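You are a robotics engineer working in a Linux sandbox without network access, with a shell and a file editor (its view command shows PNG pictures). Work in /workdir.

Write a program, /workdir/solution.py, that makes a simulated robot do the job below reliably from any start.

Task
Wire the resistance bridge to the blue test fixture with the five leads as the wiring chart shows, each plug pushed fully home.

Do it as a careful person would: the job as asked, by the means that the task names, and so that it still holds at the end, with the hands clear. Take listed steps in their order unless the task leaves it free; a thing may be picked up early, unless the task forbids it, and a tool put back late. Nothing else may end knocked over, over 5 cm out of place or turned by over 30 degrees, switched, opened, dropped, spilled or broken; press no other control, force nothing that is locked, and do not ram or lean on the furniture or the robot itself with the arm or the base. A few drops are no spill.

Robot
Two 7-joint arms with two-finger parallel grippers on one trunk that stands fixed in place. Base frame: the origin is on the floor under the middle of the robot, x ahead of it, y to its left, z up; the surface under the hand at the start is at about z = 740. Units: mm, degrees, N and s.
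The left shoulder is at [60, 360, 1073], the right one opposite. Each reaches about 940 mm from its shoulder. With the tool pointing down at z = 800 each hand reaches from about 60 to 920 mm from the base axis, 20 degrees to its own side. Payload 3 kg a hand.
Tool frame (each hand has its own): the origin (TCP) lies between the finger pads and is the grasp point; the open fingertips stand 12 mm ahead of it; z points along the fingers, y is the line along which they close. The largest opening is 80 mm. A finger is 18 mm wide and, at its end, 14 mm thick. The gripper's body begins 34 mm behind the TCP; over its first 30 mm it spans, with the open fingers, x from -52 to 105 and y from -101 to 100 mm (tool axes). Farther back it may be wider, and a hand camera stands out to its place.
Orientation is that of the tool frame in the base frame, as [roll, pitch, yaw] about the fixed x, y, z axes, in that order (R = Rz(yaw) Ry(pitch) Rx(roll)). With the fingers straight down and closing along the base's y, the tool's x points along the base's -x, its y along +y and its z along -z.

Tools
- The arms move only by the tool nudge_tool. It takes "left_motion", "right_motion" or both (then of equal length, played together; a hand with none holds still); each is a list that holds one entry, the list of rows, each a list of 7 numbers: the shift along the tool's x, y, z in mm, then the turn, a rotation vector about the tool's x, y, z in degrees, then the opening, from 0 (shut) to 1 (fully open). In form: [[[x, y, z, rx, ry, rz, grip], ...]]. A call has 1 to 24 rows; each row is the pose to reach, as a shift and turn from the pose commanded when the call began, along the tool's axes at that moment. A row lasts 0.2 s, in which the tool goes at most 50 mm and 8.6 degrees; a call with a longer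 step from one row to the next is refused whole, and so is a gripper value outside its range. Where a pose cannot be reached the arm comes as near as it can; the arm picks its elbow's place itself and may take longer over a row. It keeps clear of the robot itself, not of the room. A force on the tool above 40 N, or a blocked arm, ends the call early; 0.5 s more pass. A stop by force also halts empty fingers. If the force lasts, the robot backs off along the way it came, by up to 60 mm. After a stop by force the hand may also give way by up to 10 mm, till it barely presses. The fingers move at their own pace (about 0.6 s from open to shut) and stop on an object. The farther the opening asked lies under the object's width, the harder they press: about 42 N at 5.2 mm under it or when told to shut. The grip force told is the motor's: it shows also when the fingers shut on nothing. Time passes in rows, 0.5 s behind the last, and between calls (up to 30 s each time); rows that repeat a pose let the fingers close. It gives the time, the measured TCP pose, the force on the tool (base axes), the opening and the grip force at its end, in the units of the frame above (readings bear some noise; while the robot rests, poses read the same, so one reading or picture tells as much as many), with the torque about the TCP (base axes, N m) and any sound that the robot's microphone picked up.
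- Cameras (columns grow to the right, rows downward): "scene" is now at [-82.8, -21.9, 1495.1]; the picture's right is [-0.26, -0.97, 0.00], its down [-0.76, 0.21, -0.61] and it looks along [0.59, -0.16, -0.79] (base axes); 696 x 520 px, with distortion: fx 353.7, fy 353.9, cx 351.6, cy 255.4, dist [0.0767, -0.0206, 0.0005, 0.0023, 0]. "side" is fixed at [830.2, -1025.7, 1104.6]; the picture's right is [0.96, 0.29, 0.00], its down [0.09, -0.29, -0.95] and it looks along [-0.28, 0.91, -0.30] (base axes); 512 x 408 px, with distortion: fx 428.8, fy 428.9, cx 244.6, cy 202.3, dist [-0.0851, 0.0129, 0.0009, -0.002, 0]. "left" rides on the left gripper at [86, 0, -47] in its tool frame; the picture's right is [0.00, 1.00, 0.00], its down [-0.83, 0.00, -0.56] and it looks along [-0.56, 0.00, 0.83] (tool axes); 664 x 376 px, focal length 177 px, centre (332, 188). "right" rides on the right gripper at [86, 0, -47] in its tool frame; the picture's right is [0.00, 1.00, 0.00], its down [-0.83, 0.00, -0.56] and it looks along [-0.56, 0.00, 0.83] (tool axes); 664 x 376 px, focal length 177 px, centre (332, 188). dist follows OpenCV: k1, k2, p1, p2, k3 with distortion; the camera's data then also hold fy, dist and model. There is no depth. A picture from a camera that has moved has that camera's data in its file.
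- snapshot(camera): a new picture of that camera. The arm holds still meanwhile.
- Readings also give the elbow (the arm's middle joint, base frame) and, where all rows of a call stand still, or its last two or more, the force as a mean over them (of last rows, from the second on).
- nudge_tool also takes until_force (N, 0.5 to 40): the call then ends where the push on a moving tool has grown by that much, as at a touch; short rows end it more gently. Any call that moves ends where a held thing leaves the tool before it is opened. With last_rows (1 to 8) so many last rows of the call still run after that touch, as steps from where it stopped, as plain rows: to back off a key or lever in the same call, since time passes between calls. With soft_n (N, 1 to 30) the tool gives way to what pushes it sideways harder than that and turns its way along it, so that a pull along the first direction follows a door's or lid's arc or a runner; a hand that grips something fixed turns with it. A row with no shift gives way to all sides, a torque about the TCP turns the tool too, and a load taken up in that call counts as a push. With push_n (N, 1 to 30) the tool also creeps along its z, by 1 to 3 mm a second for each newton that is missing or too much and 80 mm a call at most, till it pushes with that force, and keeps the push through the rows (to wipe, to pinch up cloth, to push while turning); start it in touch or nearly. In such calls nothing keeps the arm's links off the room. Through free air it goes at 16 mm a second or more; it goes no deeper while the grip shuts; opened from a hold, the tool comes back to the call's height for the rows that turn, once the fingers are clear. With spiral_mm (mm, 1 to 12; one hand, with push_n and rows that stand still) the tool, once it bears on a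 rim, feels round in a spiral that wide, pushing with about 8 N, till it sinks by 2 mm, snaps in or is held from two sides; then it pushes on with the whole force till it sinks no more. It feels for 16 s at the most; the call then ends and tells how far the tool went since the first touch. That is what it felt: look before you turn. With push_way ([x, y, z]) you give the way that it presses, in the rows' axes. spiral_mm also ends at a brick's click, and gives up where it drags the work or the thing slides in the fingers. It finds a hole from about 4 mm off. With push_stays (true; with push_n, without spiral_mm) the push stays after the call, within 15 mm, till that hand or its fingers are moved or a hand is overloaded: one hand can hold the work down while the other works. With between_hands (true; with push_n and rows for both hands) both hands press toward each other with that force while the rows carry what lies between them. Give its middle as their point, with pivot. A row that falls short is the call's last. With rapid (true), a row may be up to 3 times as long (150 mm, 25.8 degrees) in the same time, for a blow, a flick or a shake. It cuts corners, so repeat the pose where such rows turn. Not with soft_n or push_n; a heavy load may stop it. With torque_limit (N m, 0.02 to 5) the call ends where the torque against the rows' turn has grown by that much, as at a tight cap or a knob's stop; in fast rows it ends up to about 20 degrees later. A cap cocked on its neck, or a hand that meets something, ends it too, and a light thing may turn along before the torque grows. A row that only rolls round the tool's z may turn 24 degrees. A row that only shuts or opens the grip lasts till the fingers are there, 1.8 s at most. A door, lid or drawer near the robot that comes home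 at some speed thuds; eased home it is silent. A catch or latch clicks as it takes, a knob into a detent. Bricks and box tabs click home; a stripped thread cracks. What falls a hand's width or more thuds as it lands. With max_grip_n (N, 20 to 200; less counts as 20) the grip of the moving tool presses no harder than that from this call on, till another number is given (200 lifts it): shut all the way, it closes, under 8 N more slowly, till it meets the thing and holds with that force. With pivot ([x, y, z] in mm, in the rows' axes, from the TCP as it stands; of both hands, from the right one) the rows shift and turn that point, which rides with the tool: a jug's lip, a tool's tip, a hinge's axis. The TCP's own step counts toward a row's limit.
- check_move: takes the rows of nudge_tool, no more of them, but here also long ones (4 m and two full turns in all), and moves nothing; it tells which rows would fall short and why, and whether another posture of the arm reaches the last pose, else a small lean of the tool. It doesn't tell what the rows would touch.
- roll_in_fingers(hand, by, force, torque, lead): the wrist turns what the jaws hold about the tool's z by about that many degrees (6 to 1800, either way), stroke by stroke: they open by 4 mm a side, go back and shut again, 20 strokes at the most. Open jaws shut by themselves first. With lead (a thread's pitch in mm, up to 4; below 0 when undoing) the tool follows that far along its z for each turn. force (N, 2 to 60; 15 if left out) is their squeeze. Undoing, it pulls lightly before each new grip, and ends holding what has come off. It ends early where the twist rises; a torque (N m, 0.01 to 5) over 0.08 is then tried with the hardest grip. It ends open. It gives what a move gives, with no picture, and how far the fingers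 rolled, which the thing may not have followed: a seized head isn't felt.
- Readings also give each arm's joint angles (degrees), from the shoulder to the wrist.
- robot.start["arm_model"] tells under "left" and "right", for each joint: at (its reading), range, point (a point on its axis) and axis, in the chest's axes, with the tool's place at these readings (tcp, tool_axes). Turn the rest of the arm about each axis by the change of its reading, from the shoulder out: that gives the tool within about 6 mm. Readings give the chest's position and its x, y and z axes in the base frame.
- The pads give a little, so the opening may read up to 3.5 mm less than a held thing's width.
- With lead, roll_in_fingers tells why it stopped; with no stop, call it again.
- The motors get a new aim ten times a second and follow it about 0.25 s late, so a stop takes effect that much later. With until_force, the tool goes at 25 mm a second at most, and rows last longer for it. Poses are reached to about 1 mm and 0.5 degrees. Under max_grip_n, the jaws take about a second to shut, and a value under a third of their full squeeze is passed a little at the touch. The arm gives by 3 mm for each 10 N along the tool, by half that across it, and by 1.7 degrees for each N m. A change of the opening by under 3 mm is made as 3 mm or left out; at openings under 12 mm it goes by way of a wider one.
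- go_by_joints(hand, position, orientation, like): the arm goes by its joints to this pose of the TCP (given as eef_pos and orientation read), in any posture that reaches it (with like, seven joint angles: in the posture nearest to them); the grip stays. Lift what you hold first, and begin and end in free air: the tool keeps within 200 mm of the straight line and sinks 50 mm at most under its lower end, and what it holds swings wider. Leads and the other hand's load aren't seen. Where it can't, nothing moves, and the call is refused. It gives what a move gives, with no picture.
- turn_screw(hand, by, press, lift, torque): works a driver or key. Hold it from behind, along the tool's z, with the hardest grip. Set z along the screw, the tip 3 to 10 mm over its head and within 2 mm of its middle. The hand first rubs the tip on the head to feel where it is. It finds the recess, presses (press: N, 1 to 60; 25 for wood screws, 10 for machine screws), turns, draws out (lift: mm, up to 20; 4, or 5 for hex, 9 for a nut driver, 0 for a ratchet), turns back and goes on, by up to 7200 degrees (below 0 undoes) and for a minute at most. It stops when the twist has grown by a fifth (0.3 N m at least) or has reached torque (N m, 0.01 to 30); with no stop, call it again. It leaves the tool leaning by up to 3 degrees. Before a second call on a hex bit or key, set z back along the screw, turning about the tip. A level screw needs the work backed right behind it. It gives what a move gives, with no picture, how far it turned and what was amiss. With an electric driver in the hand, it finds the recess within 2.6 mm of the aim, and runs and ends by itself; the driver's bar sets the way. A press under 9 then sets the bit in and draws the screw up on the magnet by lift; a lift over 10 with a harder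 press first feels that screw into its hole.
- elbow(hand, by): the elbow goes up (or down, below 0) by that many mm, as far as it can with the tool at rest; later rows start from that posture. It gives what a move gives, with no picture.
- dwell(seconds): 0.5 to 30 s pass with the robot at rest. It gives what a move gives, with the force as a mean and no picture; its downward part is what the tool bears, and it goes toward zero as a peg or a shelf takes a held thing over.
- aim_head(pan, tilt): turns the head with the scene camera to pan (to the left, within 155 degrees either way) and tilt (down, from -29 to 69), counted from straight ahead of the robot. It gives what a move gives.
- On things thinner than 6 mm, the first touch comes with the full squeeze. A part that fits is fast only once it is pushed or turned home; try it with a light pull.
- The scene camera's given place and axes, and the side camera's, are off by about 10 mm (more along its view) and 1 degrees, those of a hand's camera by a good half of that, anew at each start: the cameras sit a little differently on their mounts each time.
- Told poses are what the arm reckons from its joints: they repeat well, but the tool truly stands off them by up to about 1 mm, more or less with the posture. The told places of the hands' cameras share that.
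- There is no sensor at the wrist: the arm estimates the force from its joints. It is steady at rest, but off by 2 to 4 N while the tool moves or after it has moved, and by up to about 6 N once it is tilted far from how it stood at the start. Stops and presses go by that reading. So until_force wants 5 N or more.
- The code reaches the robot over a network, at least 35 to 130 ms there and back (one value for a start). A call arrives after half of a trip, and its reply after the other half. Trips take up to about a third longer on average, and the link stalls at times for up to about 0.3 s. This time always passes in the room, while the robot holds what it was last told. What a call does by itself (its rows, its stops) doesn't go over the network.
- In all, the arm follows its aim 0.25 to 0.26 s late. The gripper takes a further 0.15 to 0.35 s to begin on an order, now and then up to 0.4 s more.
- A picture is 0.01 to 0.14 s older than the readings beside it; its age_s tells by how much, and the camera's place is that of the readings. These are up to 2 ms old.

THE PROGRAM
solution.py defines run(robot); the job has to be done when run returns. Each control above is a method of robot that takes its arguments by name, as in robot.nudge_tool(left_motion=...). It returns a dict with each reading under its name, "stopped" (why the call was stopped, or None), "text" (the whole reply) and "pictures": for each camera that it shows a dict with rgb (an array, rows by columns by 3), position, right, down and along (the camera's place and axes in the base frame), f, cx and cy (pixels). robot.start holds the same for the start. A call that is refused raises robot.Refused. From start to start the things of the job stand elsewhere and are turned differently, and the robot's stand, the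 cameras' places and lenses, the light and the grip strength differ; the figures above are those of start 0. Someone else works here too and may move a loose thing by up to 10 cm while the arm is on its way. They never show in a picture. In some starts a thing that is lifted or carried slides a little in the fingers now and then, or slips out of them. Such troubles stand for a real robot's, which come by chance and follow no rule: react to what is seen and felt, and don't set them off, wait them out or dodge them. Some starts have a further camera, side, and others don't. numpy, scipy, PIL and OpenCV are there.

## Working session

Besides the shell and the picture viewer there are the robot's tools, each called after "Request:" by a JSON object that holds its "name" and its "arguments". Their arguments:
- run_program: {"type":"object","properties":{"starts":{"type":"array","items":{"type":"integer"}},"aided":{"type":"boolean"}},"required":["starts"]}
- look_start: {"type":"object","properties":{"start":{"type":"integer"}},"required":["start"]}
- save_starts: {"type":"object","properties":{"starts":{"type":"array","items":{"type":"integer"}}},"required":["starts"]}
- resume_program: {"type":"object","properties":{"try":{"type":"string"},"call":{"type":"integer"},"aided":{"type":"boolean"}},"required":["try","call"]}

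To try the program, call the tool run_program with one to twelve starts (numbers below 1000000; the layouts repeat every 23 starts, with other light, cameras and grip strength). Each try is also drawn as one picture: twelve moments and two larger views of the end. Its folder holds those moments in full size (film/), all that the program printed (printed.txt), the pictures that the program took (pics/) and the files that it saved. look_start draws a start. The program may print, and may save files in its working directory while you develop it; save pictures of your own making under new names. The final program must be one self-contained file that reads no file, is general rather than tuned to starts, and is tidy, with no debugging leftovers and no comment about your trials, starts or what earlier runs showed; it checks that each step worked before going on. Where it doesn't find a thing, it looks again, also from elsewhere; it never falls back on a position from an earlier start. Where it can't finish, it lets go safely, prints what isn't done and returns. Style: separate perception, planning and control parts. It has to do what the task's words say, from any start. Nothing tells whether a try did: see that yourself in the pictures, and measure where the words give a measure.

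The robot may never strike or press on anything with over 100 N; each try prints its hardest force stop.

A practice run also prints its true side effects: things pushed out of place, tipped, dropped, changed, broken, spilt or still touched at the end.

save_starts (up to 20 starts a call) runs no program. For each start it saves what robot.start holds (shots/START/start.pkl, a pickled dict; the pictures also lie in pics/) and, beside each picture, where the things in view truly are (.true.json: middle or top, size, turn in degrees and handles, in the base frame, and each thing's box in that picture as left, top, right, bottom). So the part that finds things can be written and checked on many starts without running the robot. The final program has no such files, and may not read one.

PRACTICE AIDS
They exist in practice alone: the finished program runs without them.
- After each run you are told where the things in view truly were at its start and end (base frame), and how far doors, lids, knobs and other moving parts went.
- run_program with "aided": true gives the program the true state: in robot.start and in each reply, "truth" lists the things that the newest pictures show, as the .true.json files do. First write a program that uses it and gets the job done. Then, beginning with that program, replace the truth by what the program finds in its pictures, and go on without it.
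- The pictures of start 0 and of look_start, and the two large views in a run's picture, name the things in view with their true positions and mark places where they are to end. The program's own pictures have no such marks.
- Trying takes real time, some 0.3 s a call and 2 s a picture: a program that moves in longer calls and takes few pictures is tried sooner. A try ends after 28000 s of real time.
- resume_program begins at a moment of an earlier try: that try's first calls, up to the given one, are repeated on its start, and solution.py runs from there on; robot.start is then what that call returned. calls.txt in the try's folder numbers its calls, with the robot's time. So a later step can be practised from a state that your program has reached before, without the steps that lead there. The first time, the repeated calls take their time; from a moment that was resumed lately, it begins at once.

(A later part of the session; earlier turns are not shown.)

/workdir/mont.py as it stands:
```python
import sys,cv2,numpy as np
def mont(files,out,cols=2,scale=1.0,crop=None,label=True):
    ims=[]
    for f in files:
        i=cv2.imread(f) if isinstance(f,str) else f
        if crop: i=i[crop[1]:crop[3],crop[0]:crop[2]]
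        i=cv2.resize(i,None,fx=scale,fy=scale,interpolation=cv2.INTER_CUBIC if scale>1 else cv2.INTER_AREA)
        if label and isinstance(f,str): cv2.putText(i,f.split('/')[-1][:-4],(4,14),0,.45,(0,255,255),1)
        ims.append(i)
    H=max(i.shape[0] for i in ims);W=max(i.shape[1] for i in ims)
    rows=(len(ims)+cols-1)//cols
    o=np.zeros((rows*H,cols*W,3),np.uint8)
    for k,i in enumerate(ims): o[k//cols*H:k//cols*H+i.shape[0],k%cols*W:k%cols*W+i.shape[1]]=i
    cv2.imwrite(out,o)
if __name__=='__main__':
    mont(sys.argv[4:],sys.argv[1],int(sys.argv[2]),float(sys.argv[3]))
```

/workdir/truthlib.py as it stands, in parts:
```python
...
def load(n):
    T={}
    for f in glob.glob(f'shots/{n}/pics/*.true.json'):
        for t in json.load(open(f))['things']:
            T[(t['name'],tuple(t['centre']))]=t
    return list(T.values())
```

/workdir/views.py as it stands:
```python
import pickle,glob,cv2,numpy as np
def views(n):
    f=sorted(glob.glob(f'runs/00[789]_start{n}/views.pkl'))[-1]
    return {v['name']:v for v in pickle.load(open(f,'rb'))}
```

```bash
cd /workdir && cat > t4.py <<'E'
from views import views
from mont import mont
import cv2,sys
ims=[]
k=sys.argv[1]
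for n in map(int,sys.argv[2:]):
    V=views(n)
    i=cv2.cvtColor(V[k]['pic']['rgb'],cv2.COLOR_RGB2BGR).copy(); cv2.putText(i,f'{n} {k}',(4,14),0,.5,(0,255,255),1); ims.append(i)
mont(ims,'v/a.png',3,1.0)
E
python t4.py c0 0 1 2 3 4 5 6 7 8 9 10 11 12 13 14; python -c "
from views import views
V=views(0); p=V['c0']['pic']; print({k:(v if k!='rgb' else v.shape) for k,v in p.items()}); print(V['c0']['last']); print(V['c0']['truth'][:3])"
```

```text
{'position': array([ 526.8, -252.3,  910.2]), 'right': array([-0.708 ,  0.7062,  0.0045]), 'down': array([0.5086, 0.5054, 0.6971]), 'along': array([ 0.49  ,  0.4958, -0.7171]), 'f': 177.2, 'cx': 332.0, 'cy': 188.0, 'age_s': 0.1, 'rgb': (376, 664, 3)}
{'stopped': None, 'text': "time_s: 11.1\nleft_eef_pos: [330.5, 379.9, 1119.6]\nleft_orientation: [180.0, 0.0, 179.9]\nleft_ft_force: [-1.0, -1.0, -0.2]\nleft_moment: [0.08, -0.09, 0.11]\nleft_width: 80.0\nleft_gripper_force: 0.0\nleft_joint angles: [10.7, -55.8, -11.5, 156.0, -9.6, 79.3, 5.9]\nleft_elbow: [-149.0, 416.1, 1317.8]\nright_eef_pos: [591.5, -187.1, 878.0]\nright_orientation: [179.7, 9.9, -134.9]\nright_ft_force: [-0.4, -0.1, -1.8]\nright_moment: [-0.08, -0.03, -0.23]\nright_width: 80.0\nright_gripper_force: 0.0\nright_joint angles: [13.2, 16.6, 4.5, 131.6, 8.8, 23.5, -35.5]\nright_elbow: [223.0, -315.0, 1351.9]\nright joints allow a turn about the tool's z of: [190.0, -220.0]\nchest position: [-0.0, -0.1, 1073.0]\nchest axes: [[1.0, 0.0, 0.0], [0.0, 1.0, 0.0], [0.0, 0.0, 1.0]]\nhead pan, tilt: [-15.1, 52.3]", 'time_s': 11.1, 'left_eef_pos': [330.5, 379.9, 1119.6], 'left_orientation': [180.0, 0.0, 179.9], 'left_ft_force': [-1.0, -1.0, -0.2], 'left_moment': [0.08, -0.09, 0.11], 'left_width': 80.0, 'left_gripper_force': 0.0, 'left_joint angles': [10.7, -55.8, -11.5, 156.0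, -9.6, 79.3, 5.9], 'left_elbow': [-149.0, 416.1, 1317.8], 'right_eef_pos': [591.5, -187.1, 878.0], 'right_orientation': [179.7, 9.9, -134.9], 'right_ft_force': [-0.4, -0.1, -1.8], 'right_moment': [-0.08, -0.03, -0.23], 'right_width': 80.0, 'right_gripper_force': 0.0, 'right_joint angles': [13.2, 16.6, 4.5, 131.6, 8.8, 23.5, -35.5], 'right_elbow': [223.0, -315.0, 1351.9], "right joints allow a turn about the tool's z of": [190.0, -220.0], 'chest position': [-0.0, -0.1, 1073.0], 'chest axes': [[1.0, 0.0, 0.0], [0.0, 1.0, 0.0], [0.0, 0.0, 1.0]], 'head pan, tilt': [-15.1, 52.3]}
[{'name': 'blue test lead', 'centre': [515.0, -334.0, 742.0], 'corners': [[672.0, -503.0, 746.0], [672.0, -503.0, 746.0], [358.0, -166.0, 746.0], [358.0, -166.0, 746.0]], 'top_z': 746.0}, {'name': 'blue banana plug', 'centre': [340.0, -147.0, 746.0], 'size': [13.0, 13.0, 57.0], 'yaw': 43.0, 'tilt': 90, 'foot_top_z': [740.0, 753.0]}, {'name': 'blue banana plug', 'centre': [690.0, -522.0, 746.0], 'size': [13.0, 13.0, 57.0], 'yaw': 43.0, 'tilt': 90, 'foot_top_z': [740.0, 753.0]}]
```

View /workdir/v/a.png

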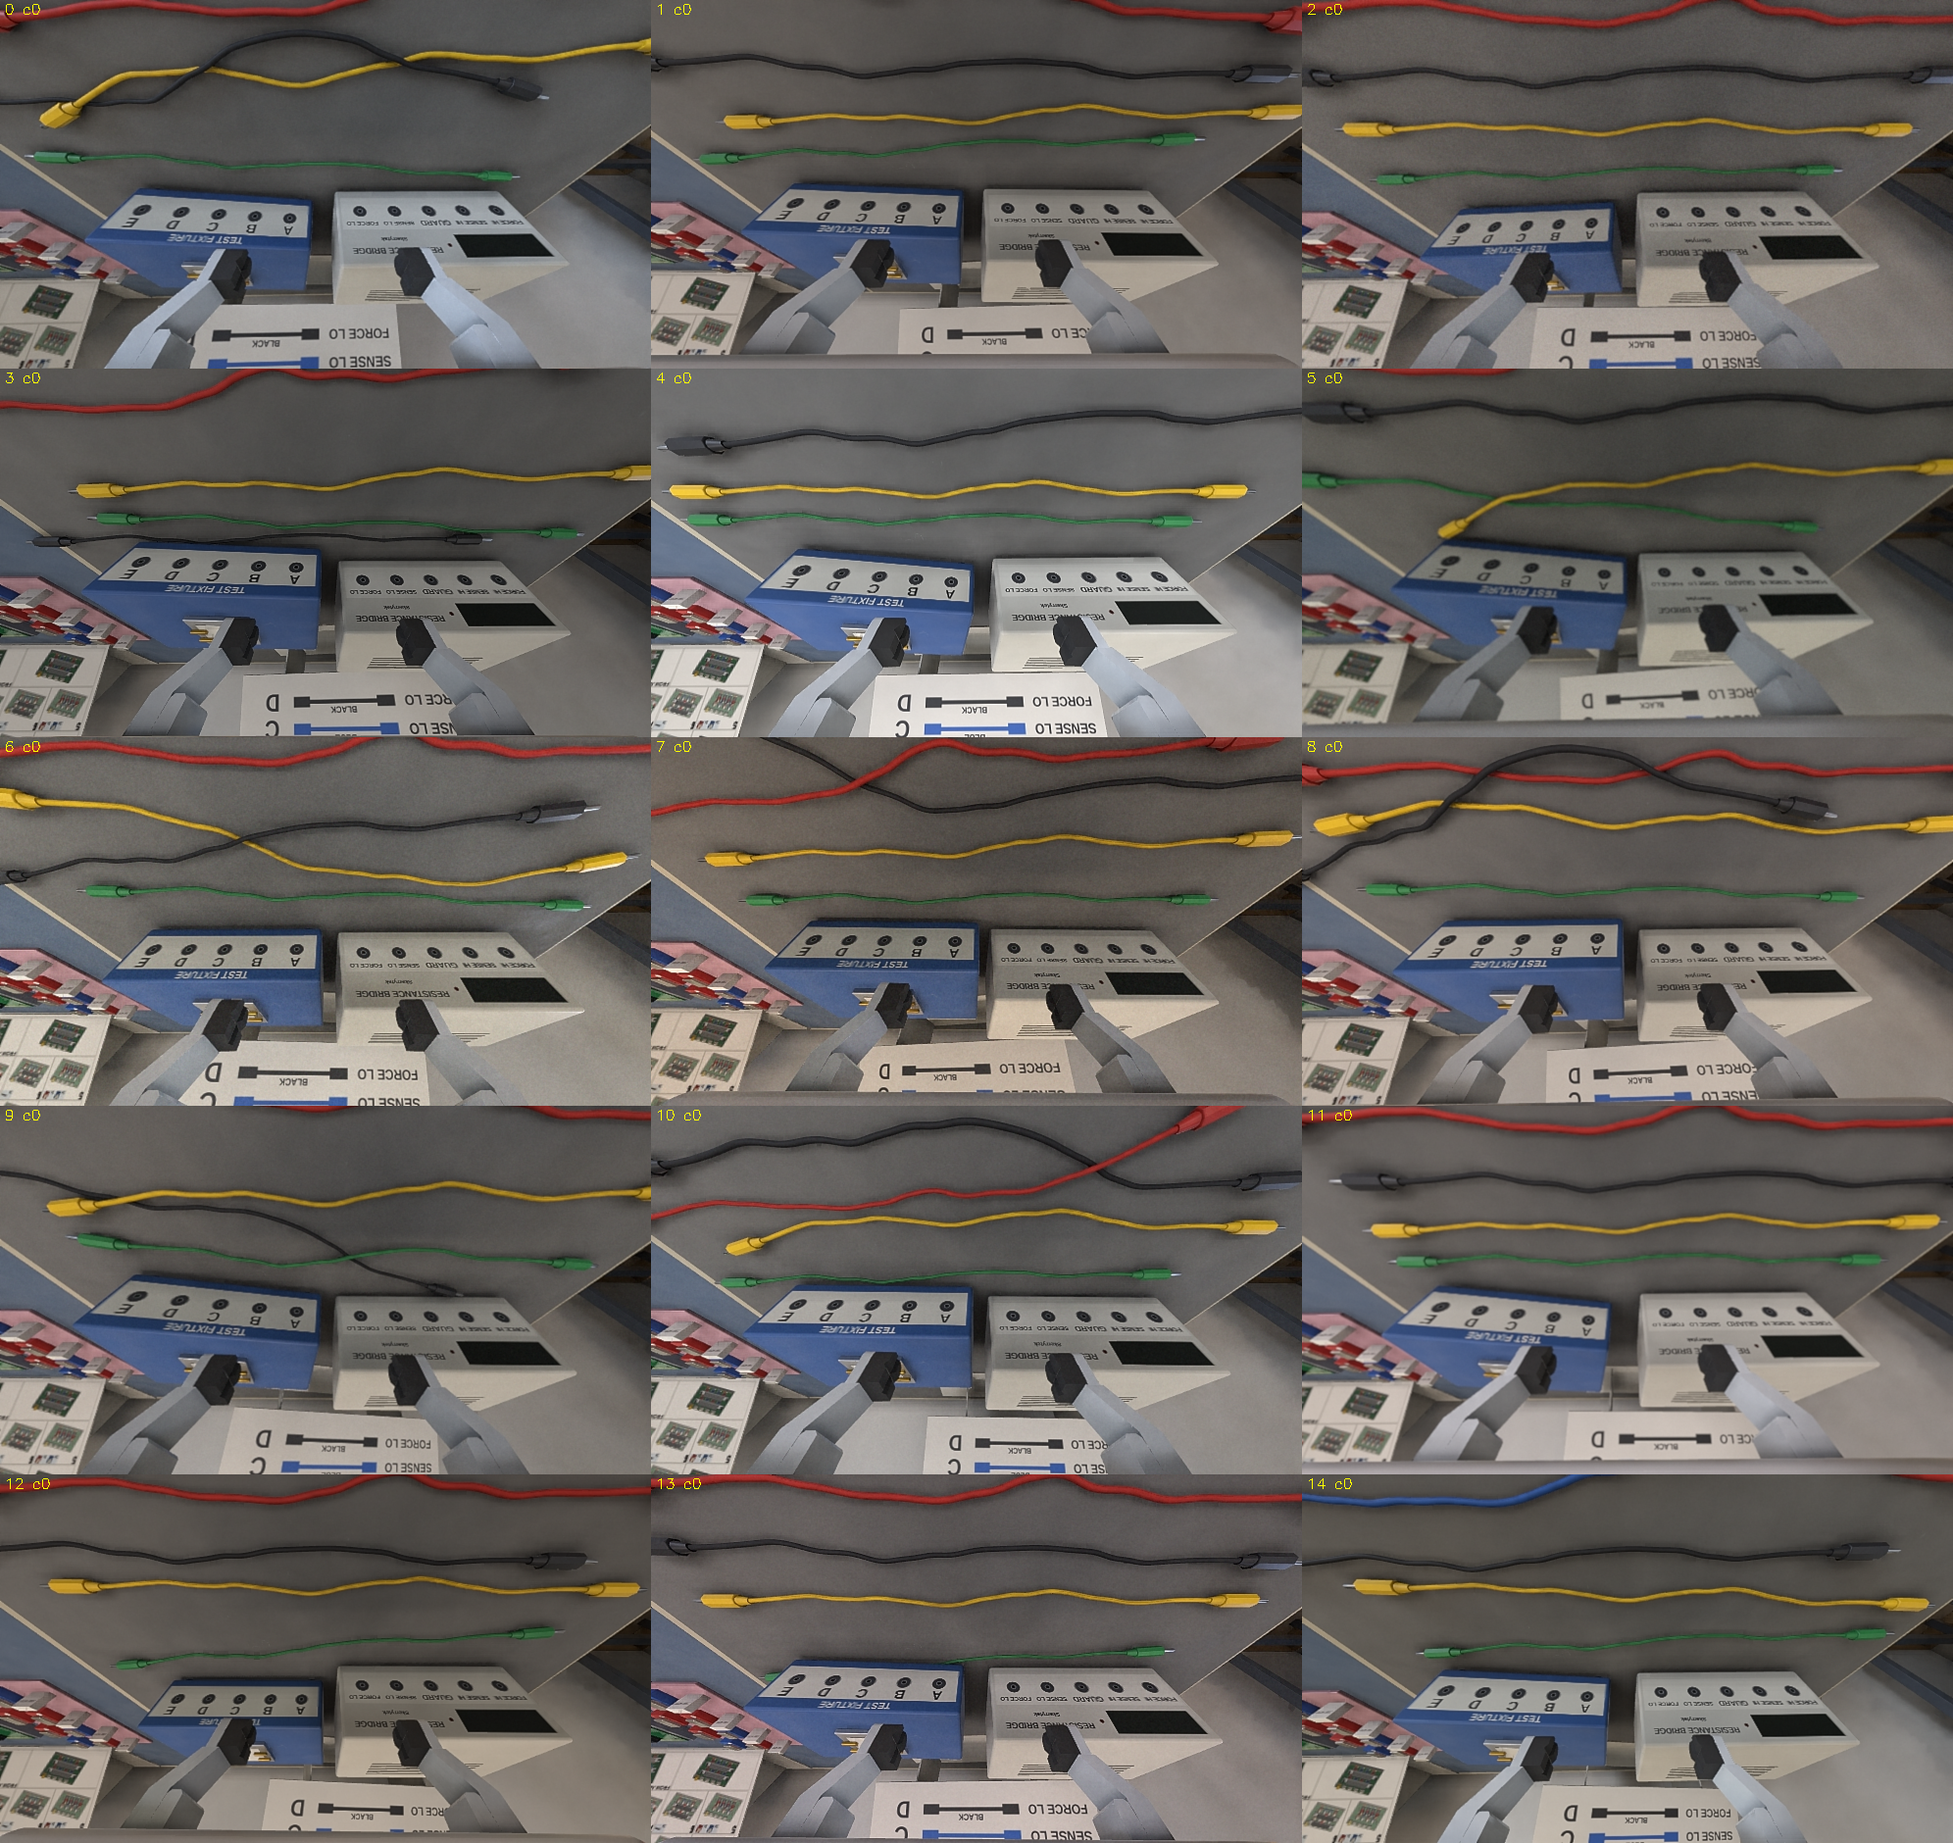

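```bash
mkdir -p /workdir/src && cd /workdir && cat > src/a_geometry.py <<'E'
"""Wires the resistance bridge to the test fixture as the wiring chart shows.

The right hand does the work with its own camera.  Lengths are in mm, angles
in degrees, and all places are in the robot's base frame.
"""
import itertools
from dataclasses import dataclass, field

import cv2
import numpy as np
from scipy import ndimage
from scipy.optimize import least_squares
from scipy.spatial import cKDTree
from scipy.spatial.transform import Rotation

# =============================================================================
# The things, and geometry
# =============================================================================

COLOURS = ("red", "yellow", "green", "blue", "black")
NOMINAL_TABLE = 740.0
SOCKET_HEIGHT = 40.0
SOCKET_PITCH = 42.0
SOCKET_RADIUS = 8.0
UP = np.array([0.0, 0.0, 1.0])


def unit(vector):
    vector = np.asarray(vector, float)
    return vector / np.linalg.norm(vector)


def direction(heading):
    return np.array([np.cos(np.radians(heading)), np.sin(np.radians(heading)), 0.0])


def heading_of(vector):
    return np.degrees(np.arctan2(vector[1], vector[0]))


def wrap(angle):
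    return (angle + 180.0) % 360.0 - 180.0


def turned(rotation_vector):
    return Rotation.from_rotvec(rotation_vector, degrees=True).as_matrix()


def hand_axes(heading, lean):
    """Tool axes with the camera behind and the fingers leaning towards the heading."""
    ahead, angle = direction(heading), np.radians(lean)
    z = ahead * np.sin(angle) - UP * np.cos(angle)
    x = -ahead * np.cos(angle) - UP * np.sin(angle)
    return np.column_stack([x, np.cross(z, x), z])


@dataclass
class Panel:
    """A row of five sockets: its middle, and the heading that leads into them."""
    middle: np.ndarray
    heading: float

    @property
    def inward(self):
        return direction(self.heading)

    @property
    def right(self):
        return direction(self.heading - 90.0)

    def socket(self, index):
        return self.middle + (index - 2) * SOCKET_PITCH * self.right

    def point(self, right, inward, height):
        """A place given from the foot of the middle socket."""
        return self.middle + right * self.right + inward * self.inward + (height - SOCKET_HEIGHT) * UP

    def local(self, points):
        axes = np.column_stack([self.right, self.inward, UP])
        return (np.asarray(points) - self.middle) @ axes + SOCKET_HEIGHT * UP

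E
cat > src/b_sockets.py <<'E'

# =============================================================================
# Perception: pictures, sockets and the camera's mount
# =============================================================================

class Mount:
    """How the hand camera truly sits against its told place, in its own axes."""

    def __init__(self, turn=(0, 0, 0), shift=(0, 0, 0)):
        self.turn, self.shift = np.array(turn, float), np.array(shift, float)
        self.rotation = turned(self.turn)


class View:
    """A picture with the place of its camera."""

    def __init__(self, picture, mount):
        self.rgb = np.asarray(picture["rgb"], np.float32)
        self.grey = self.rgb.mean(axis=2)
        self.focal = float(picture["f"])
        self.centre = np.array([picture["cx"], picture["cy"]], float) - 0.5
        self.told_position = np.array(picture["position"], float)
        axes = np.column_stack([picture["right"], picture["down"], picture["along"]])
        self.told_axes = Rotation.from_matrix(axes).as_matrix()
        self.set_mount(mount)

    def set_mount(self, mount):
        self.position = self.told_position + self.told_axes @ mount.shift
        self.axes = self.told_axes @ mount.rotation

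    def project(self, points):
        seen = (np.asarray(points) - self.position) @ self.axes
        depth = np.where(seen[..., 2:] > 1.0, seen[..., 2:], 1e-3)
        return seen[..., :2] / depth * self.focal + self.centre

    def at_height(self, pixels, height):
        """Where the rays of these pixels meet a level plane; NaN if they don't."""
        flat = (np.asarray(pixels, float) - self.centre) / self.focal
        rays = np.concatenate([flat, np.ones_like(flat[..., :1])], axis=-1) @ self.axes.T
        with np.errstate(divide="ignore", invalid="ignore"):
            reach = (height - self.position[2]) / rays[..., 2:]
        return self.position + np.where(reach > 0, reach, np.nan) * rays

    def sample(self, image, points):
        """The image's values at a 2-D array of places; NaN outside the picture."""
        pixels = np.clip(self.project(points), -1e4, 1e4).astype(np.float32)
        return cv2.remap(image, pixels[..., 0], pixels[..., 1], cv2.INTER_LINEAR,
                         borderMode=cv2.BORDER_CONSTANT, borderValue=(np.nan,) * 3)


def dark_spots(view):
    """Pixels at the middles of small, compact dark patches on a light ground."""
    grey = cv2.GaussianBlur(view.grey, (0, 0), 0.6)
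    ground = cv2.morphologyEx(grey, cv2.MORPH_CLOSE, np.ones((25, 25), np.uint8))
    spots = []
    for level in (0.55, 0.65, 0.75):
        count, _, stats, middles = cv2.connectedComponentsWithStats((grey < level * ground).astype(np.uint8))
        for (_, _, width, height, area), middle in zip(stats[1:], middles[1:]):
            if 6 <= area <= 900 and area > 0.45 * width * height and max(width, height) < 3.5 * min(width, height):
                if all(np.hypot(*(middle - other)) > 2 for other in spots):
                    spots.append(middle)
    return np.array(spots).reshape(-1, 2)


def socket_outline(view, panel, index):
    """The pixel at the middle of a socket's dark disc near its expected place, or None."""
    angles = np.linspace(0, 2 * np.pi, 32, endpoint=False)
    spokes = np.column_stack([np.cos(angles), np.sin(angles)])
    radii = np.arange(5.0, 11.6, 0.25)
    plane = np.array([panel.right, UP])
    steps = np.arange(-18.0, 18.1, 0.5)
    grid = np.stack(np.meshgrid(steps, steps), axis=-1)
    patch = view.sample(view.grey, panel.socket(index) + grid @ plane)
    if not np.isfinite(patch).all():
        return None
    inner = np.hypot(*grid[14:-14, 14:-14].transpose(2, 0, 1))
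    template = np.clip(inner - SOCKET_RADIUS + 0.5, 0, 1).astype(np.float32)
    match = cv2.matchTemplate(patch, template, cv2.TM_CCOEFF_NORMED, mask=(inner <= 11).astype(np.float32))
    row, column = np.unravel_index(np.nanargmax(match), match.shape)
    middle = np.array([column - 14, row - 14]) * 0.5
    for _ in range(2):
        rays = view.sample(view.grey, panel.socket(index) + (middle + spokes[:, None] * radii[:, None]) @ plane)
        dark, light = np.median(rays[:, :4]), np.median(rays[:, -6:])
        if not dark < 0.7 * light:
            return None
        edge = radii[0] - 0.125 + 0.25 * np.clip((light - rays) / (light - dark), 0, 1).sum(axis=1)
        clean = (np.abs(rays[:, -6:].mean(axis=1) - light) < 0.3 * (light - dark)) & (rays[:, 0] < (dark + light) / 2)
        if clean.sum() < 24:
            return None
        terms = np.column_stack([spokes, np.ones(len(spokes))])[clean]
        fit = np.linalg.lstsq(terms, edge[clean], rcond=None)[0]
        middle = middle + fit[:2]
    if abs(fit[2] - SOCKET_RADIUS) > 1.3 or np.std(terms @ fit - edge[clean]) > 0.6:
        return None
    return view.project(panel.socket(index) + middle @ plane)


def sight_sockets(view, panel):
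    """The sockets of a panel that a picture shows plainly, as (index, pixel)."""
    if (panel.middle - view.position) @ panel.inward < 30:
        return []
    found = [(index, socket_outline(view, panel, index)) for index in range(5)]
    return [(index, pixel) for index, pixel in found if pixel is not None]


def find_panels(view, table):
    """All rows of five sockets in a picture."""
    places = view.at_height(dark_spots(view), table + SOCKET_HEIGHT)
    places = places[np.linalg.norm(places - view.position, axis=1) < 800]
    if len(places) < 5:
        return []
    tree, rows = cKDTree(places), []
    for first, last in tree.query_pairs(4.5 * SOCKET_PITCH):
        span = places[last] - places[first]
        if np.linalg.norm(span) < 3.6 * SOCKET_PITCH:
            continue
        misses, members = tree.query(places[first] + np.outer(np.arange(5) / 4, span))
        if misses.max() > 4.0:
            continue
        panel = Panel(places[members].mean(axis=0), heading_of(span) + 90.0)
        if (panel.middle - view.position) @ panel.inward < 0:
            panel.heading = wrap(panel.heading + 180.0)
        rows.append((len(sight_sockets(view, panel)), -misses.sum(), panel))
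    panels = []
    for plain, _, panel in sorted(rows, key=lambda row: row[:2], reverse=True):
        if plain >= 3 and all(np.linalg.norm(panel.middle - other.middle) > 150 for other in panels):
            panels.append(panel)
    return panels


def calibrate(views, panels, mount):
    """Fits the camera's mount and the panels to the sockets that several views show."""
    for view in views:
        view.set_mount(mount)
    sightings = [(view, number, index, pixel) for view in views for number, panel in enumerate(panels)
                 for index, pixel in sight_sockets(view, panel)]

    def unpack(values):
        rows = values[7:].reshape(-1, 3)
        return (Mount(values[:3], values[3:6]),
                [Panel(np.array([x, y, values[6]]), heading) for x, y, heading in rows])

    def errors(values):
        trial, rows = unpack(values)
        for view in views:
            view.set_mount(trial)
        misses = [view.project(rows[number].socket(index)) - pixel for view, number, index, pixel in sightings]
        return np.concatenate(misses + [0.2 * values[:3], 0.04 * values[3:6]])

    guess = np.concatenate([mount.turn, mount.shift, [panels[0].middle[2]]]
                           + [[*panel.middle[:2], panel.heading] for panel in panels])
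    fit = least_squares(errors, guess, loss="soft_l1", f_scale=0.5)
    return (*unpack(fit.x), errors(fit.x)[:-6].reshape(-1, 2))

E
cat > lib.py <<'E'
import glob
for _f in sorted(glob.glob('/workdir/src/[a-y]_*.py')): exec(compile(open(_f).read(),_f,'exec'))
E
cat > t5.py <<'E'
from lib import *
from views import views
import time,pickle
np.set_printoptions(precision=1,suppress=True,linewidth=170)
U=direction(-45);V=direction(45)
out={}
for n in range(23):
    S=views(n); t0=time.time()
    br=[t for t in S['c0']['truth'] if t['name']=='resistance bridge'][0]
    o=np.array([*br['centre'][:2],740.])-75*V
    loc=lambda p:np.array([(p-o)@U,(p-o)@V,p[2]-740])
    m=Mount()
    f=find_panels(View(S['find']['pic'],m),740)
    vs=[View(S[k]['pic'],m) for k in 'c0 c1 c2 c3 c4 c5 c6 c7'.split()]
    P=find_panels(vs[0],740); P.sort(key=lambda p:p.middle@U)
    if len(P)!=2: print(n,'panels',len(P)); continue
    for it in range(3): m,P,e=calibrate(vs[:[1,8,8][it]],P,m) if it else (m,P,None)
    print(n,'find',len(f),'n',len(e),'rms %.2f max %.1f'%(np.sqrt((e**2).mean()),np.abs(e).max()),m.turn,m.shift,loc(P[0].middle),'%.1f'%(P[0].heading-45),loc(P[1].middle),'%.1f'%(P[1].heading-45),'t %.1f'%(time.time()-t0))
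    out[n]=(m.turn,m.shift,[(p.middle,p.heading) for p in P])
pickle.dump(out,open('cal.pkl','wb'))
E
python t5.py
```

```text
0 find 1 n 58 rms 0.45 max 1.8 [0.2 0.9 0.3] [-0.8 -0.4  2. ] [ 0.   0.8 40.5] -0.2 [253.5   3.9  40.5] -6.5 t 0.6
1 find 1 n 57 rms 0.17 max 0.5 [ 0.1  0.4 -0. ] [5.6 3.3 1.6] [ 1.3 -0.  40.5] -0.1 [252.6  -2.9  40.5] -2.6 t 0.6
2 find 1 n 59 rms 0.20 max 0.7 [-0.1  0.1  0.5] [ 0.2 -2.1  4.1] [ 1.9  0.8 41. ] -0.1 [258.1  25.2  41. ] 2.8 t 0.6Traceback (most recent call last):
  File "/workdir/t5.py", line 9, in <module>
    br=[t for t in S['c0']['truth'] if t['name']=='resistance bridge'][0]
       ~~~~~~~~~~~~~~~~~~~~~~~~~~~~~~~~~~~~~~~~~~~~~~~~~~~~~~~~~~~~~~~^^^
IndexError: list index out of range
```

```bash
cd /workdir && cat >> views.py <<'E'
def alltruth(S):
    T={}
    for v in S.values():
        for t in v['truth']: T[(t['name'],tuple(t['centre']))]=t
    return list(T.values())
E
sed -i "s/S\['c0'\]\['truth'\]/alltruth(S)/; s/from views import views/from views import */" t5.py; python t5.py
```

```text
0 find 1 n 58 rms 0.45 max 1.8 [0.2 0.9 0.3] [-0.8 -0.4  2. ] [ 0.   0.8 40.5] -0.2 [253.5   3.9  40.5] -6.5 t 0.6
1 find 1 n 57 rms 0.17 max 0.5 [ 0.1  0.4 -0. ] [5.6 3.3 1.6] [ 1.3 -0.  40.5] -0.1 [252.6  -2.9  40.5] -2.6 t 0.6
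2 find 1 n 59 rms 0.20 max 0.7 [-0.1  0.1  0.5] [ 0.2 -2.1  4.1] [ 1.9  0.8 41. ] -0.1 [258.1  25.2  41. ] 2.8 t 0.7
3 find 1 n 57 rms 0.13 max 0.6 [-0.   0.5 -0.2] [-2.9 -3.1 -0.9] [ 0.8 -1.2 40. ] 0.0 [248.1 -29.5  40. ] -3.3 t 0.6
4 find 1 n 58 rms 0.20 max 0.7 [-0.3  0.1  0.5] [-2.8 -1.4  3.3] [ 0.7  0.  40.6] -0.0 [249.2  -5.5  40.6] -8.4 t 0.7
5 find 1 n 58 rms 0.38 max 1.1 [-0.5  0.6  0.4] [-1.   4.3  1.4] [-0.6  0.6 40.5] -0.0 [239.6 -10.7  40.5] -9.3 t 0.6
6 find 1 n 58 rms 0.35 max 1.0 [0.2 0.  0. ] [ 2.  -5.8  5.4] [-0.4  1.6 41. ] 0.1 [246.3  -5.1  41. ] 0.2 t 0.7
7 find 2 n 58 rms 0.25 max 1.0 [ 0.   0.1 -0.6] [-2.3 -1.5 -4.1] [-0.2 -0.5 39.8] -0.1 [239.7 -13.   39.8] -0.2 t 0.7
8 find 1 n 58 rms 0.20 max 0.6 [0.3 0.6 0.4] [-1.  -0.1 -0.5] [ 0.7  0.4 40.8] -0.0 [247.2 -20.8  40.8] -0.1 t 0.6
9 find 1 n 57 rms 0.21 max 0.8 [ 0.   0.6 -0.5] [ 4.  -0.8  6.2] [-1.2 -0.8 38.9] 0.1 [241.  -19.6  38.9] -8.1 t 0.7
10 find 1 n 58 rms 0.20 max 0.4 [-0.1 -0.1 -0.4] [ 1.7 -0.3  4.3] [ 0.1  0.9 39.9] 0.0 [245.1 -16.3  39.9] -0.2 t 0.7
11 find 1 n 56 rms 0.26 max 0.8 [-0.1 -0.3  0.7] [1.8 3.1 2.1] [-0.7 -1.2 40.2] -0.1 [261.3  -2.2  40.2] -9.5 t 0.6
12 find 1 n 60 rms 0.20 max 0.5 [ 0.  -0.2 -0.4] [ 0.2 -0.4 -1.7] [ 0.4  1.  41. ] -0.1 [245.9  32.6  41. ] 0.0 t 0.6
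13 find 1 n 59 rms 0.18 max 0.5 [ 0.4 -0.2 -0.3] [ 1.7 -3.  -2.4] [-1.7 -0.2 40. ] 0.2 [257.4 -10.2  40. ] -2.6 t 0.6
14 find 1 n 60 rms 0.16 max 0.5 [0.1 0.7 0.2] [  1.3 -11.1  -6.3] [-0.2 -0.6 40.3] 0.1 [261.6  -0.8  40.3] -5.4 t 0.6
15 find 1 n 60 rms 0.17 max 0.4 [ 0.3  0.1 -0.5] [-7.3 -0.5 -5.2] [ 1.3 -0.1 40.6] -0.0 [260.1  30.1  40.6] -2.0 t 0.7
16 find 1 n 57 rms 0.12 max 0.4 [-0.1  0.5 -0.4] [-5.2  0.6  2.4] [-0.2  0.1 39.5] -0.0 [256.  -18.2  39.5] -4.3 t 0.6
17 find 0 n 59 rms 0.31 max 0.9 [-0.1  0.2  0.8] [ 1.6  1.2 -4.7] [ 2.  -0.4 39.7] -0.1 [263.2   9.7  39.7] -0.9 t 0.6
18 find 0 n 59 rms 0.28 max 1.0 [ 0.2  0.3 -0.6] [-8.4 -1.9  4.1] [-1.9 -0.6 39.3] -0.1 [250.4 -14.9  39.3] -4.7 t 0.6
19 find 1 n 57 rms 0.30 max 1.2 [-0.1  0.1 -0.3] [3.7 7.8 3.6] [ 0.4  0.6 40.4] 0.0 [253.3   4.2  40.4] -0.2 t 0.6
20 find 1 n 61 rms 0.15 max 0.5 [ 0.3  0.5 -0.4] [ 1.8 -1.6 -9.9] [ 1.2 -0.5 41.3] 0.1 [266.1   1.7  41.3] 5.4 t 0.7
21 find 1 n 57 rms 0.11 max 0.4 [-0.1 -0.3 -0.5] [-2.6  1.7  1.1] [-0.4  0.2 39.9] 0.0 [259.4 -10.5  39.9] 7.6 t 0.7
22 find 1 n 58 rms 0.15 max 0.4 [ 0.  -0.4 -0.6] [-4.2 -3.4  3.6] [-0.8  0.6 39.5] 0.1 [241.7 -32.   39.5] 0.2 t 0.7
```

```bash
cd /workdir && cat > t6.py <<'E'
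from lib import *
from views import *
import time,pickle
np.set_printoptions(precision=2,suppress=True,linewidth=170)
U=direction(-45);V=direction(45)
cal=pickle.load(open('cal.pkl','rb'))
names='c0 c1 c2 c3 c4 c5 c6 c7'.split()
for n in range(23):
    S=views(n); m=Mount(*cal[n][:2]); P=[Panel(*p) for p in cal[n][2]]
    br=[t for t in alltruth(S) if t['name']=='resistance bridge'][0]
    o=np.array([*br['centre'][:2],740.])-75*V
    loc=lambda p:np.array([(p-o)@U,(p-o)@V,p[2]-740])
    vs=[View(S[k]['pic'],m) for k in names]
    sg=[(v,j,i,px) for v in vs for j,p in enumerate(P) for i,px in sight_sockets(v,p)]
    def res(x,mode):
        mm=Mount(x[:3],x[3:6]); rows=[Panel(np.array([a,b,x[6]]),h) for a,b,h in x[7:13].reshape(2,3)]
        for v in vs: v.set_mount(mm)
        r=[]
        for v,j,i,px in sg:
            q=(v.project(rows[j].socket(i))-v.centre)/v.focal
            if mode>=1: q=q*(1+x[13]/100)
            if mode>=2: q=q*(1+x[14]/100*(q@q))
            q=q*v.focal+v.centre
            if mode>=3: q=q+x[15:17]
            r.append(q-px)
        return np.r_[np.concatenate(r),x[13:]*.01]
    x0=np.r_[m.turn,m.shift,P[0].middle[2],[[*p.middle[:2],p.heading] for p in P][0],[*P[1].middle[:2],P[1].heading],0,0,0,0]
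    s=''
    for mode in range(4):
        f=least_squares(res,x0,args=(mode,)); s+=' | %.2f'%np.sqrt((f.fun[:-4]**2).mean())
        if mode in(1,3): s+=f' {f.x[13:14+(mode-1)*2]} {loc(np.r_[f.x[7:9],f.x[6]])}'
    print(n,s)
E
python t6.py
```

```text
0  | 0.43 | 0.43 [0.03] [ 0.24  0.77 40.19] | 0.43 | 0.40 [0.42 0.18 0.44 2.45] [ 0.09  0.85 40.48]
1  | 0.17 | 0.17 [0.17] [ 1.31 -0.01 40.53] | 0.17 | 0.17 [ 0.18  0.01 -0.01 -0.13] [ 1.31 -0.01 40.53]
2  | 0.20 | 0.20 [-0.04] [ 1.83  0.83 40.96] | 0.20 | 0.19 [-0.17 -0.07 -0.29 -0.47] [ 1.97  0.8  40.85]
3  | 0.13 | 0.12 [0.46] [ 0.81 -1.18 40.01] | 0.12 | 0.12 [ 0.41 -0.03 -0.21 -0.52] [ 0.84 -1.19 39.95]
4  | 0.20 | 0.20 [0.26] [ 0.68  0.08 40.69] | 0.20 | 0.20 [ 0.2  -0.01  0.06 -0.27] [ 0.65  0.07 40.67]
5  | 0.38 | 0.38 [0.31] [-0.58  0.62 40.55] | 0.38 | 0.36 [-0.16 -0.06 -0.64 -1.73] [-0.35  0.61 40.38]
6  | 0.35 | 0.34 [0.52] [-0.54  1.77 40.83] | 0.34 | 0.32 [ 0.38 -0.03  0.66  1.51] [-0.7   1.73 40.99]
7  | 0.25 | 0.24 [-0.89] [-0.22 -0.65 39.6 ] | 0.24 | 0.24 [-0.76  0.01 -0.12  0.41] [-0.2  -0.64 39.61]
8  | 0.20 | 0.20 [-0.06] [ 0.72  0.36 40.91] | 0.20 | 0.18 [-0.26 -0.07 -0.23 -1.28] [ 0.73  0.31 40.75]
9  | 0.21 | 0.21 [0.15] [-1.22 -0.75 39.02] | 0.21 | 0.21 [-0.   -0.08  0.13 -0.46] [-1.26 -0.79 38.98]
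10  | 0.20 | 0.20 [-0.18] [ 0.1   0.93 39.83] | 0.20 | 0.20 [-0.19  0.02  0.44  0.15] [-0.01  0.94 39.92]
11  | 0.26 | 0.26 [-0.33] [-0.63 -1.31 40.16] | 0.26 | 0.24 [-0.    0.14  0.21  1.31] [-0.69 -1.24 40.33]
12  | 0.20 | 0.20 [0.54] [ 0.42  1.04 41.11] | 0.19 | 0.16 [ 0.65 -0.03  0.22  1.41] [ 0.28  1.   41.08]
13  | 0.18 | 0.17 [0.45] [-1.65 -0.13 40.06] | 0.17 | 0.17 [ 0.43 -0.02  0.05  0.19] [-1.66 -0.14 40.06]
14  | 0.16 | 0.15 [0.22] [-0.19 -0.55 40.32] | 0.15 | 0.15 [-0.   -0.07  0.28 -0.32] [-0.3  -0.59 40.27]
15  | 0.17 | 0.17 [0.07] [ 1.34 -0.08 40.66] | 0.17 | 0.16 [ 0.02  0.02  0.21 -0.29] [ 1.26 -0.08 40.66]
16  | 0.12 | 0.12 [0.18] [-0.17  0.12 39.53] | 0.11 | 0.11 [ 0.14  0.01  0.03 -0.4 ] [-0.19  0.13 39.5 ]
17  | 0.31 | 0.31 [0.33] [ 1.87 -0.29 39.74] | 0.30 | 0.30 [ 0.27 -0.03  0.    0.03] [ 1.88 -0.31 39.72]
18  | 0.28 | 0.28 [0.28] [-1.85 -0.59 39.42] | 0.28 | 0.24 [-0.25 -0.03  0.65 -2.15] [-2.14 -0.61 39.28]
19  | 0.30 | 0.29 [0.47] [ 0.35  0.68 40.26] | 0.29 | 0.28 [ 0.38 -0.08  0.16  0.77] [ 0.32  0.62 40.31]
20  | 0.15 | 0.15 [0.17] [ 1.18 -0.47 41.36] | 0.15 | 0.14 [ 0.32 -0.02 -0.07  0.74] [ 1.25 -0.49 41.38]
21  | 0.11 | 0.11 [-0.02] [-0.4   0.19 39.89] | 0.11 | 0.10 [0.03 0.01 0.11 0.39] [-0.42  0.18 39.94]
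22  | 0.15 | 0.15 [0.02] [-0.81  0.62 39.47] | 0.15 | 0.15 [ 0.09  0.01 -0.01  0.23] [-0.82  0.62 39.48]
```

```bash
cd /workdir && cat > t7.py <<'E'
from lib import *
from views import *
from mont import mont
import pickle,sys
cal=pickle.load(open('cal.pkl','rb'))
ims=[]
for n in map(int,sys.argv[1:]):
    S=views(n); m=Mount(*cal[n][:2]); P=[Panel(*p) for p in cal[n][2]]
    us=np.arange(-230,560,1.);vs=np.arange(80,-300,-1.)
    G=P[0].point(0,0,6)+us[None,:,None]*P[0].right+vs[:,None,None]*P[0].inward
    acc=np.zeros((*G.shape[:2],3),np.float32); best=np.full(G.shape[:2],1e9)
    for k in ('t0','t1','t2'):
        v=View(S[k]['pic'],m); I=v.sample(v.rgb,G); d=np.linalg.norm(G-v.position,axis=2); ok=np.isfinite(I).all(2)&(d<best)
        acc[ok]=I[ok];best[ok]=d[ok]
    i=cv2.cvtColor(acc.astype(np.uint8),cv2.COLOR_RGB2BGR); cv2.putText(i,str(n),(4,14),0,.5,(0,255,255),1); ims.append(i)
mont(ims,'v/a.png',2,1.0)
E
python t7.py 0 3 5 6 7 9 13 14 15 20
```

```text
(no output)
```

View /workdir/v/a.png

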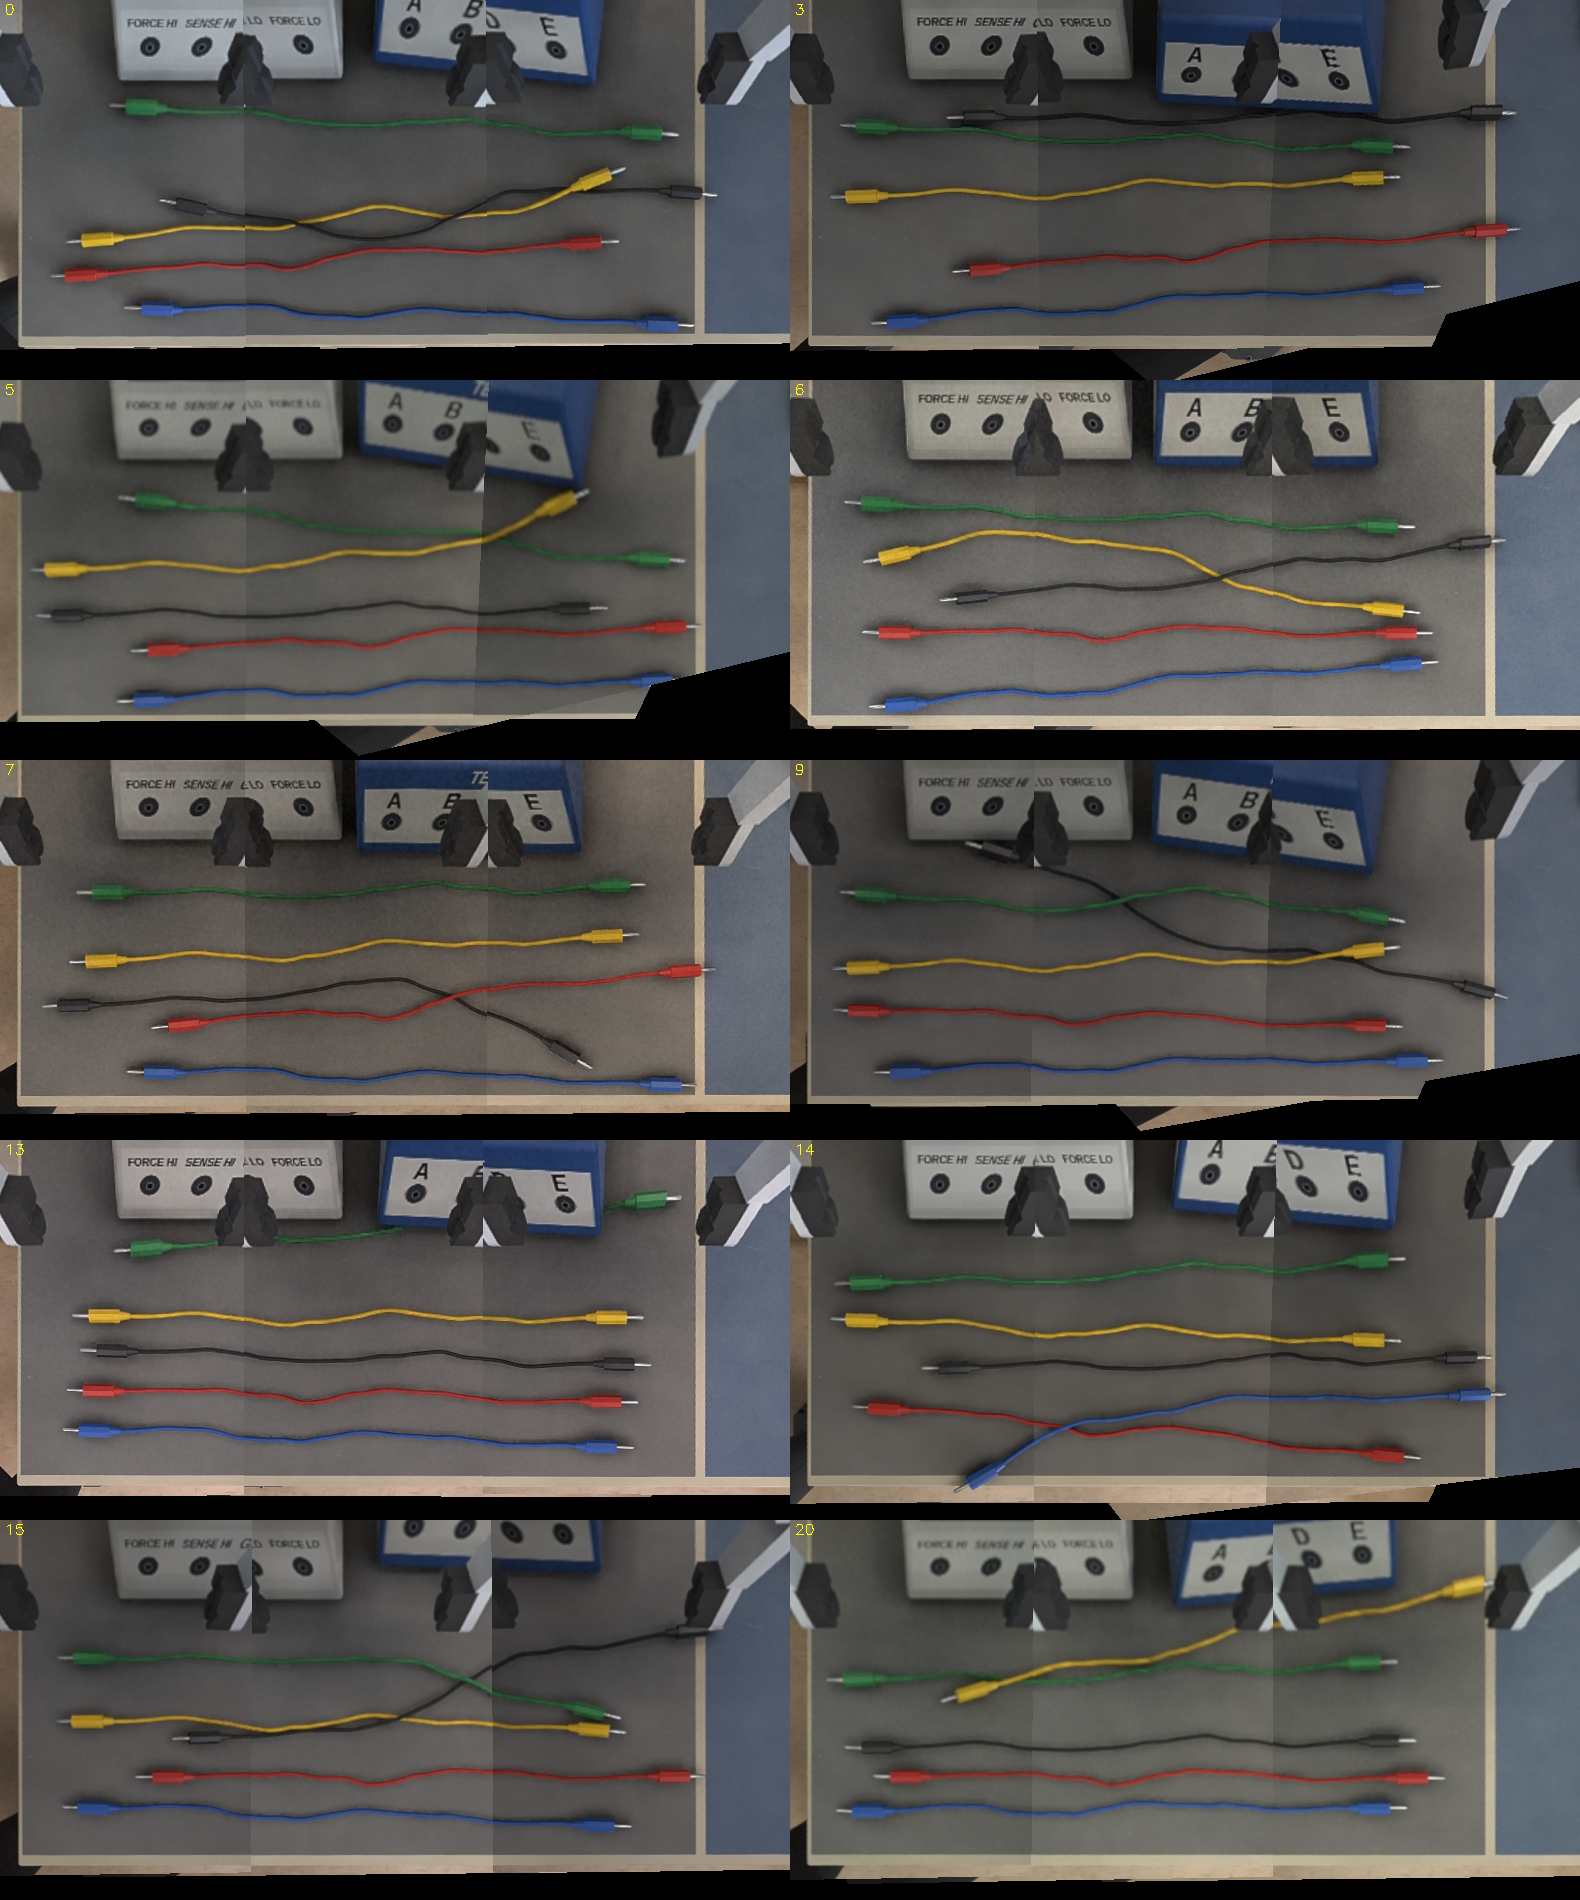

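```bash
cd /workdir && cat > t8.py <<'E'
from lib import *
from views import *
from mont import mont
import pickle,sys
cal=pickle.load(open('cal.pkl','rb'))
ims=[]
for n in map(int,sys.argv[1:]):
    S=views(n); m=Mount(*cal[n][:2]); P=[Panel(*p) for p in cal[n][2]]
    us=np.arange(-250,950,2.);vs=np.arange(500,-100,-2.)
    G=P[0].point(0,0,10)+us[None,:,None]*P[0].right+vs[:,None,None]*P[0].inward
    v=View(S['chart']['pic'],m); I=np.nan_to_num(v.sample(v.rgb,G))
    i=cv2.cvtColor(I.astype(np.uint8),cv2.COLOR_RGB2BGR); cv2.putText(i,str(n),(4,14),0,.5,(0,255,255),1)
    for u in range(-200,900,100):
        for w in range(0,500,100): cv2.circle(i,((u+250)//2,(500-w)//2),1,(0,255,255),-1)
    ims.append(i)
    ims.append(cv2.cvtColor(S['chart']['pic']['rgb'][::-1,::-1][30:330,32:632].copy(),cv2.COLOR_RGB2BGR))
mont(ims,'v/a.png',2,1.0)
E
python t8.py 0 5 12 22
```

```text
(no output)
```

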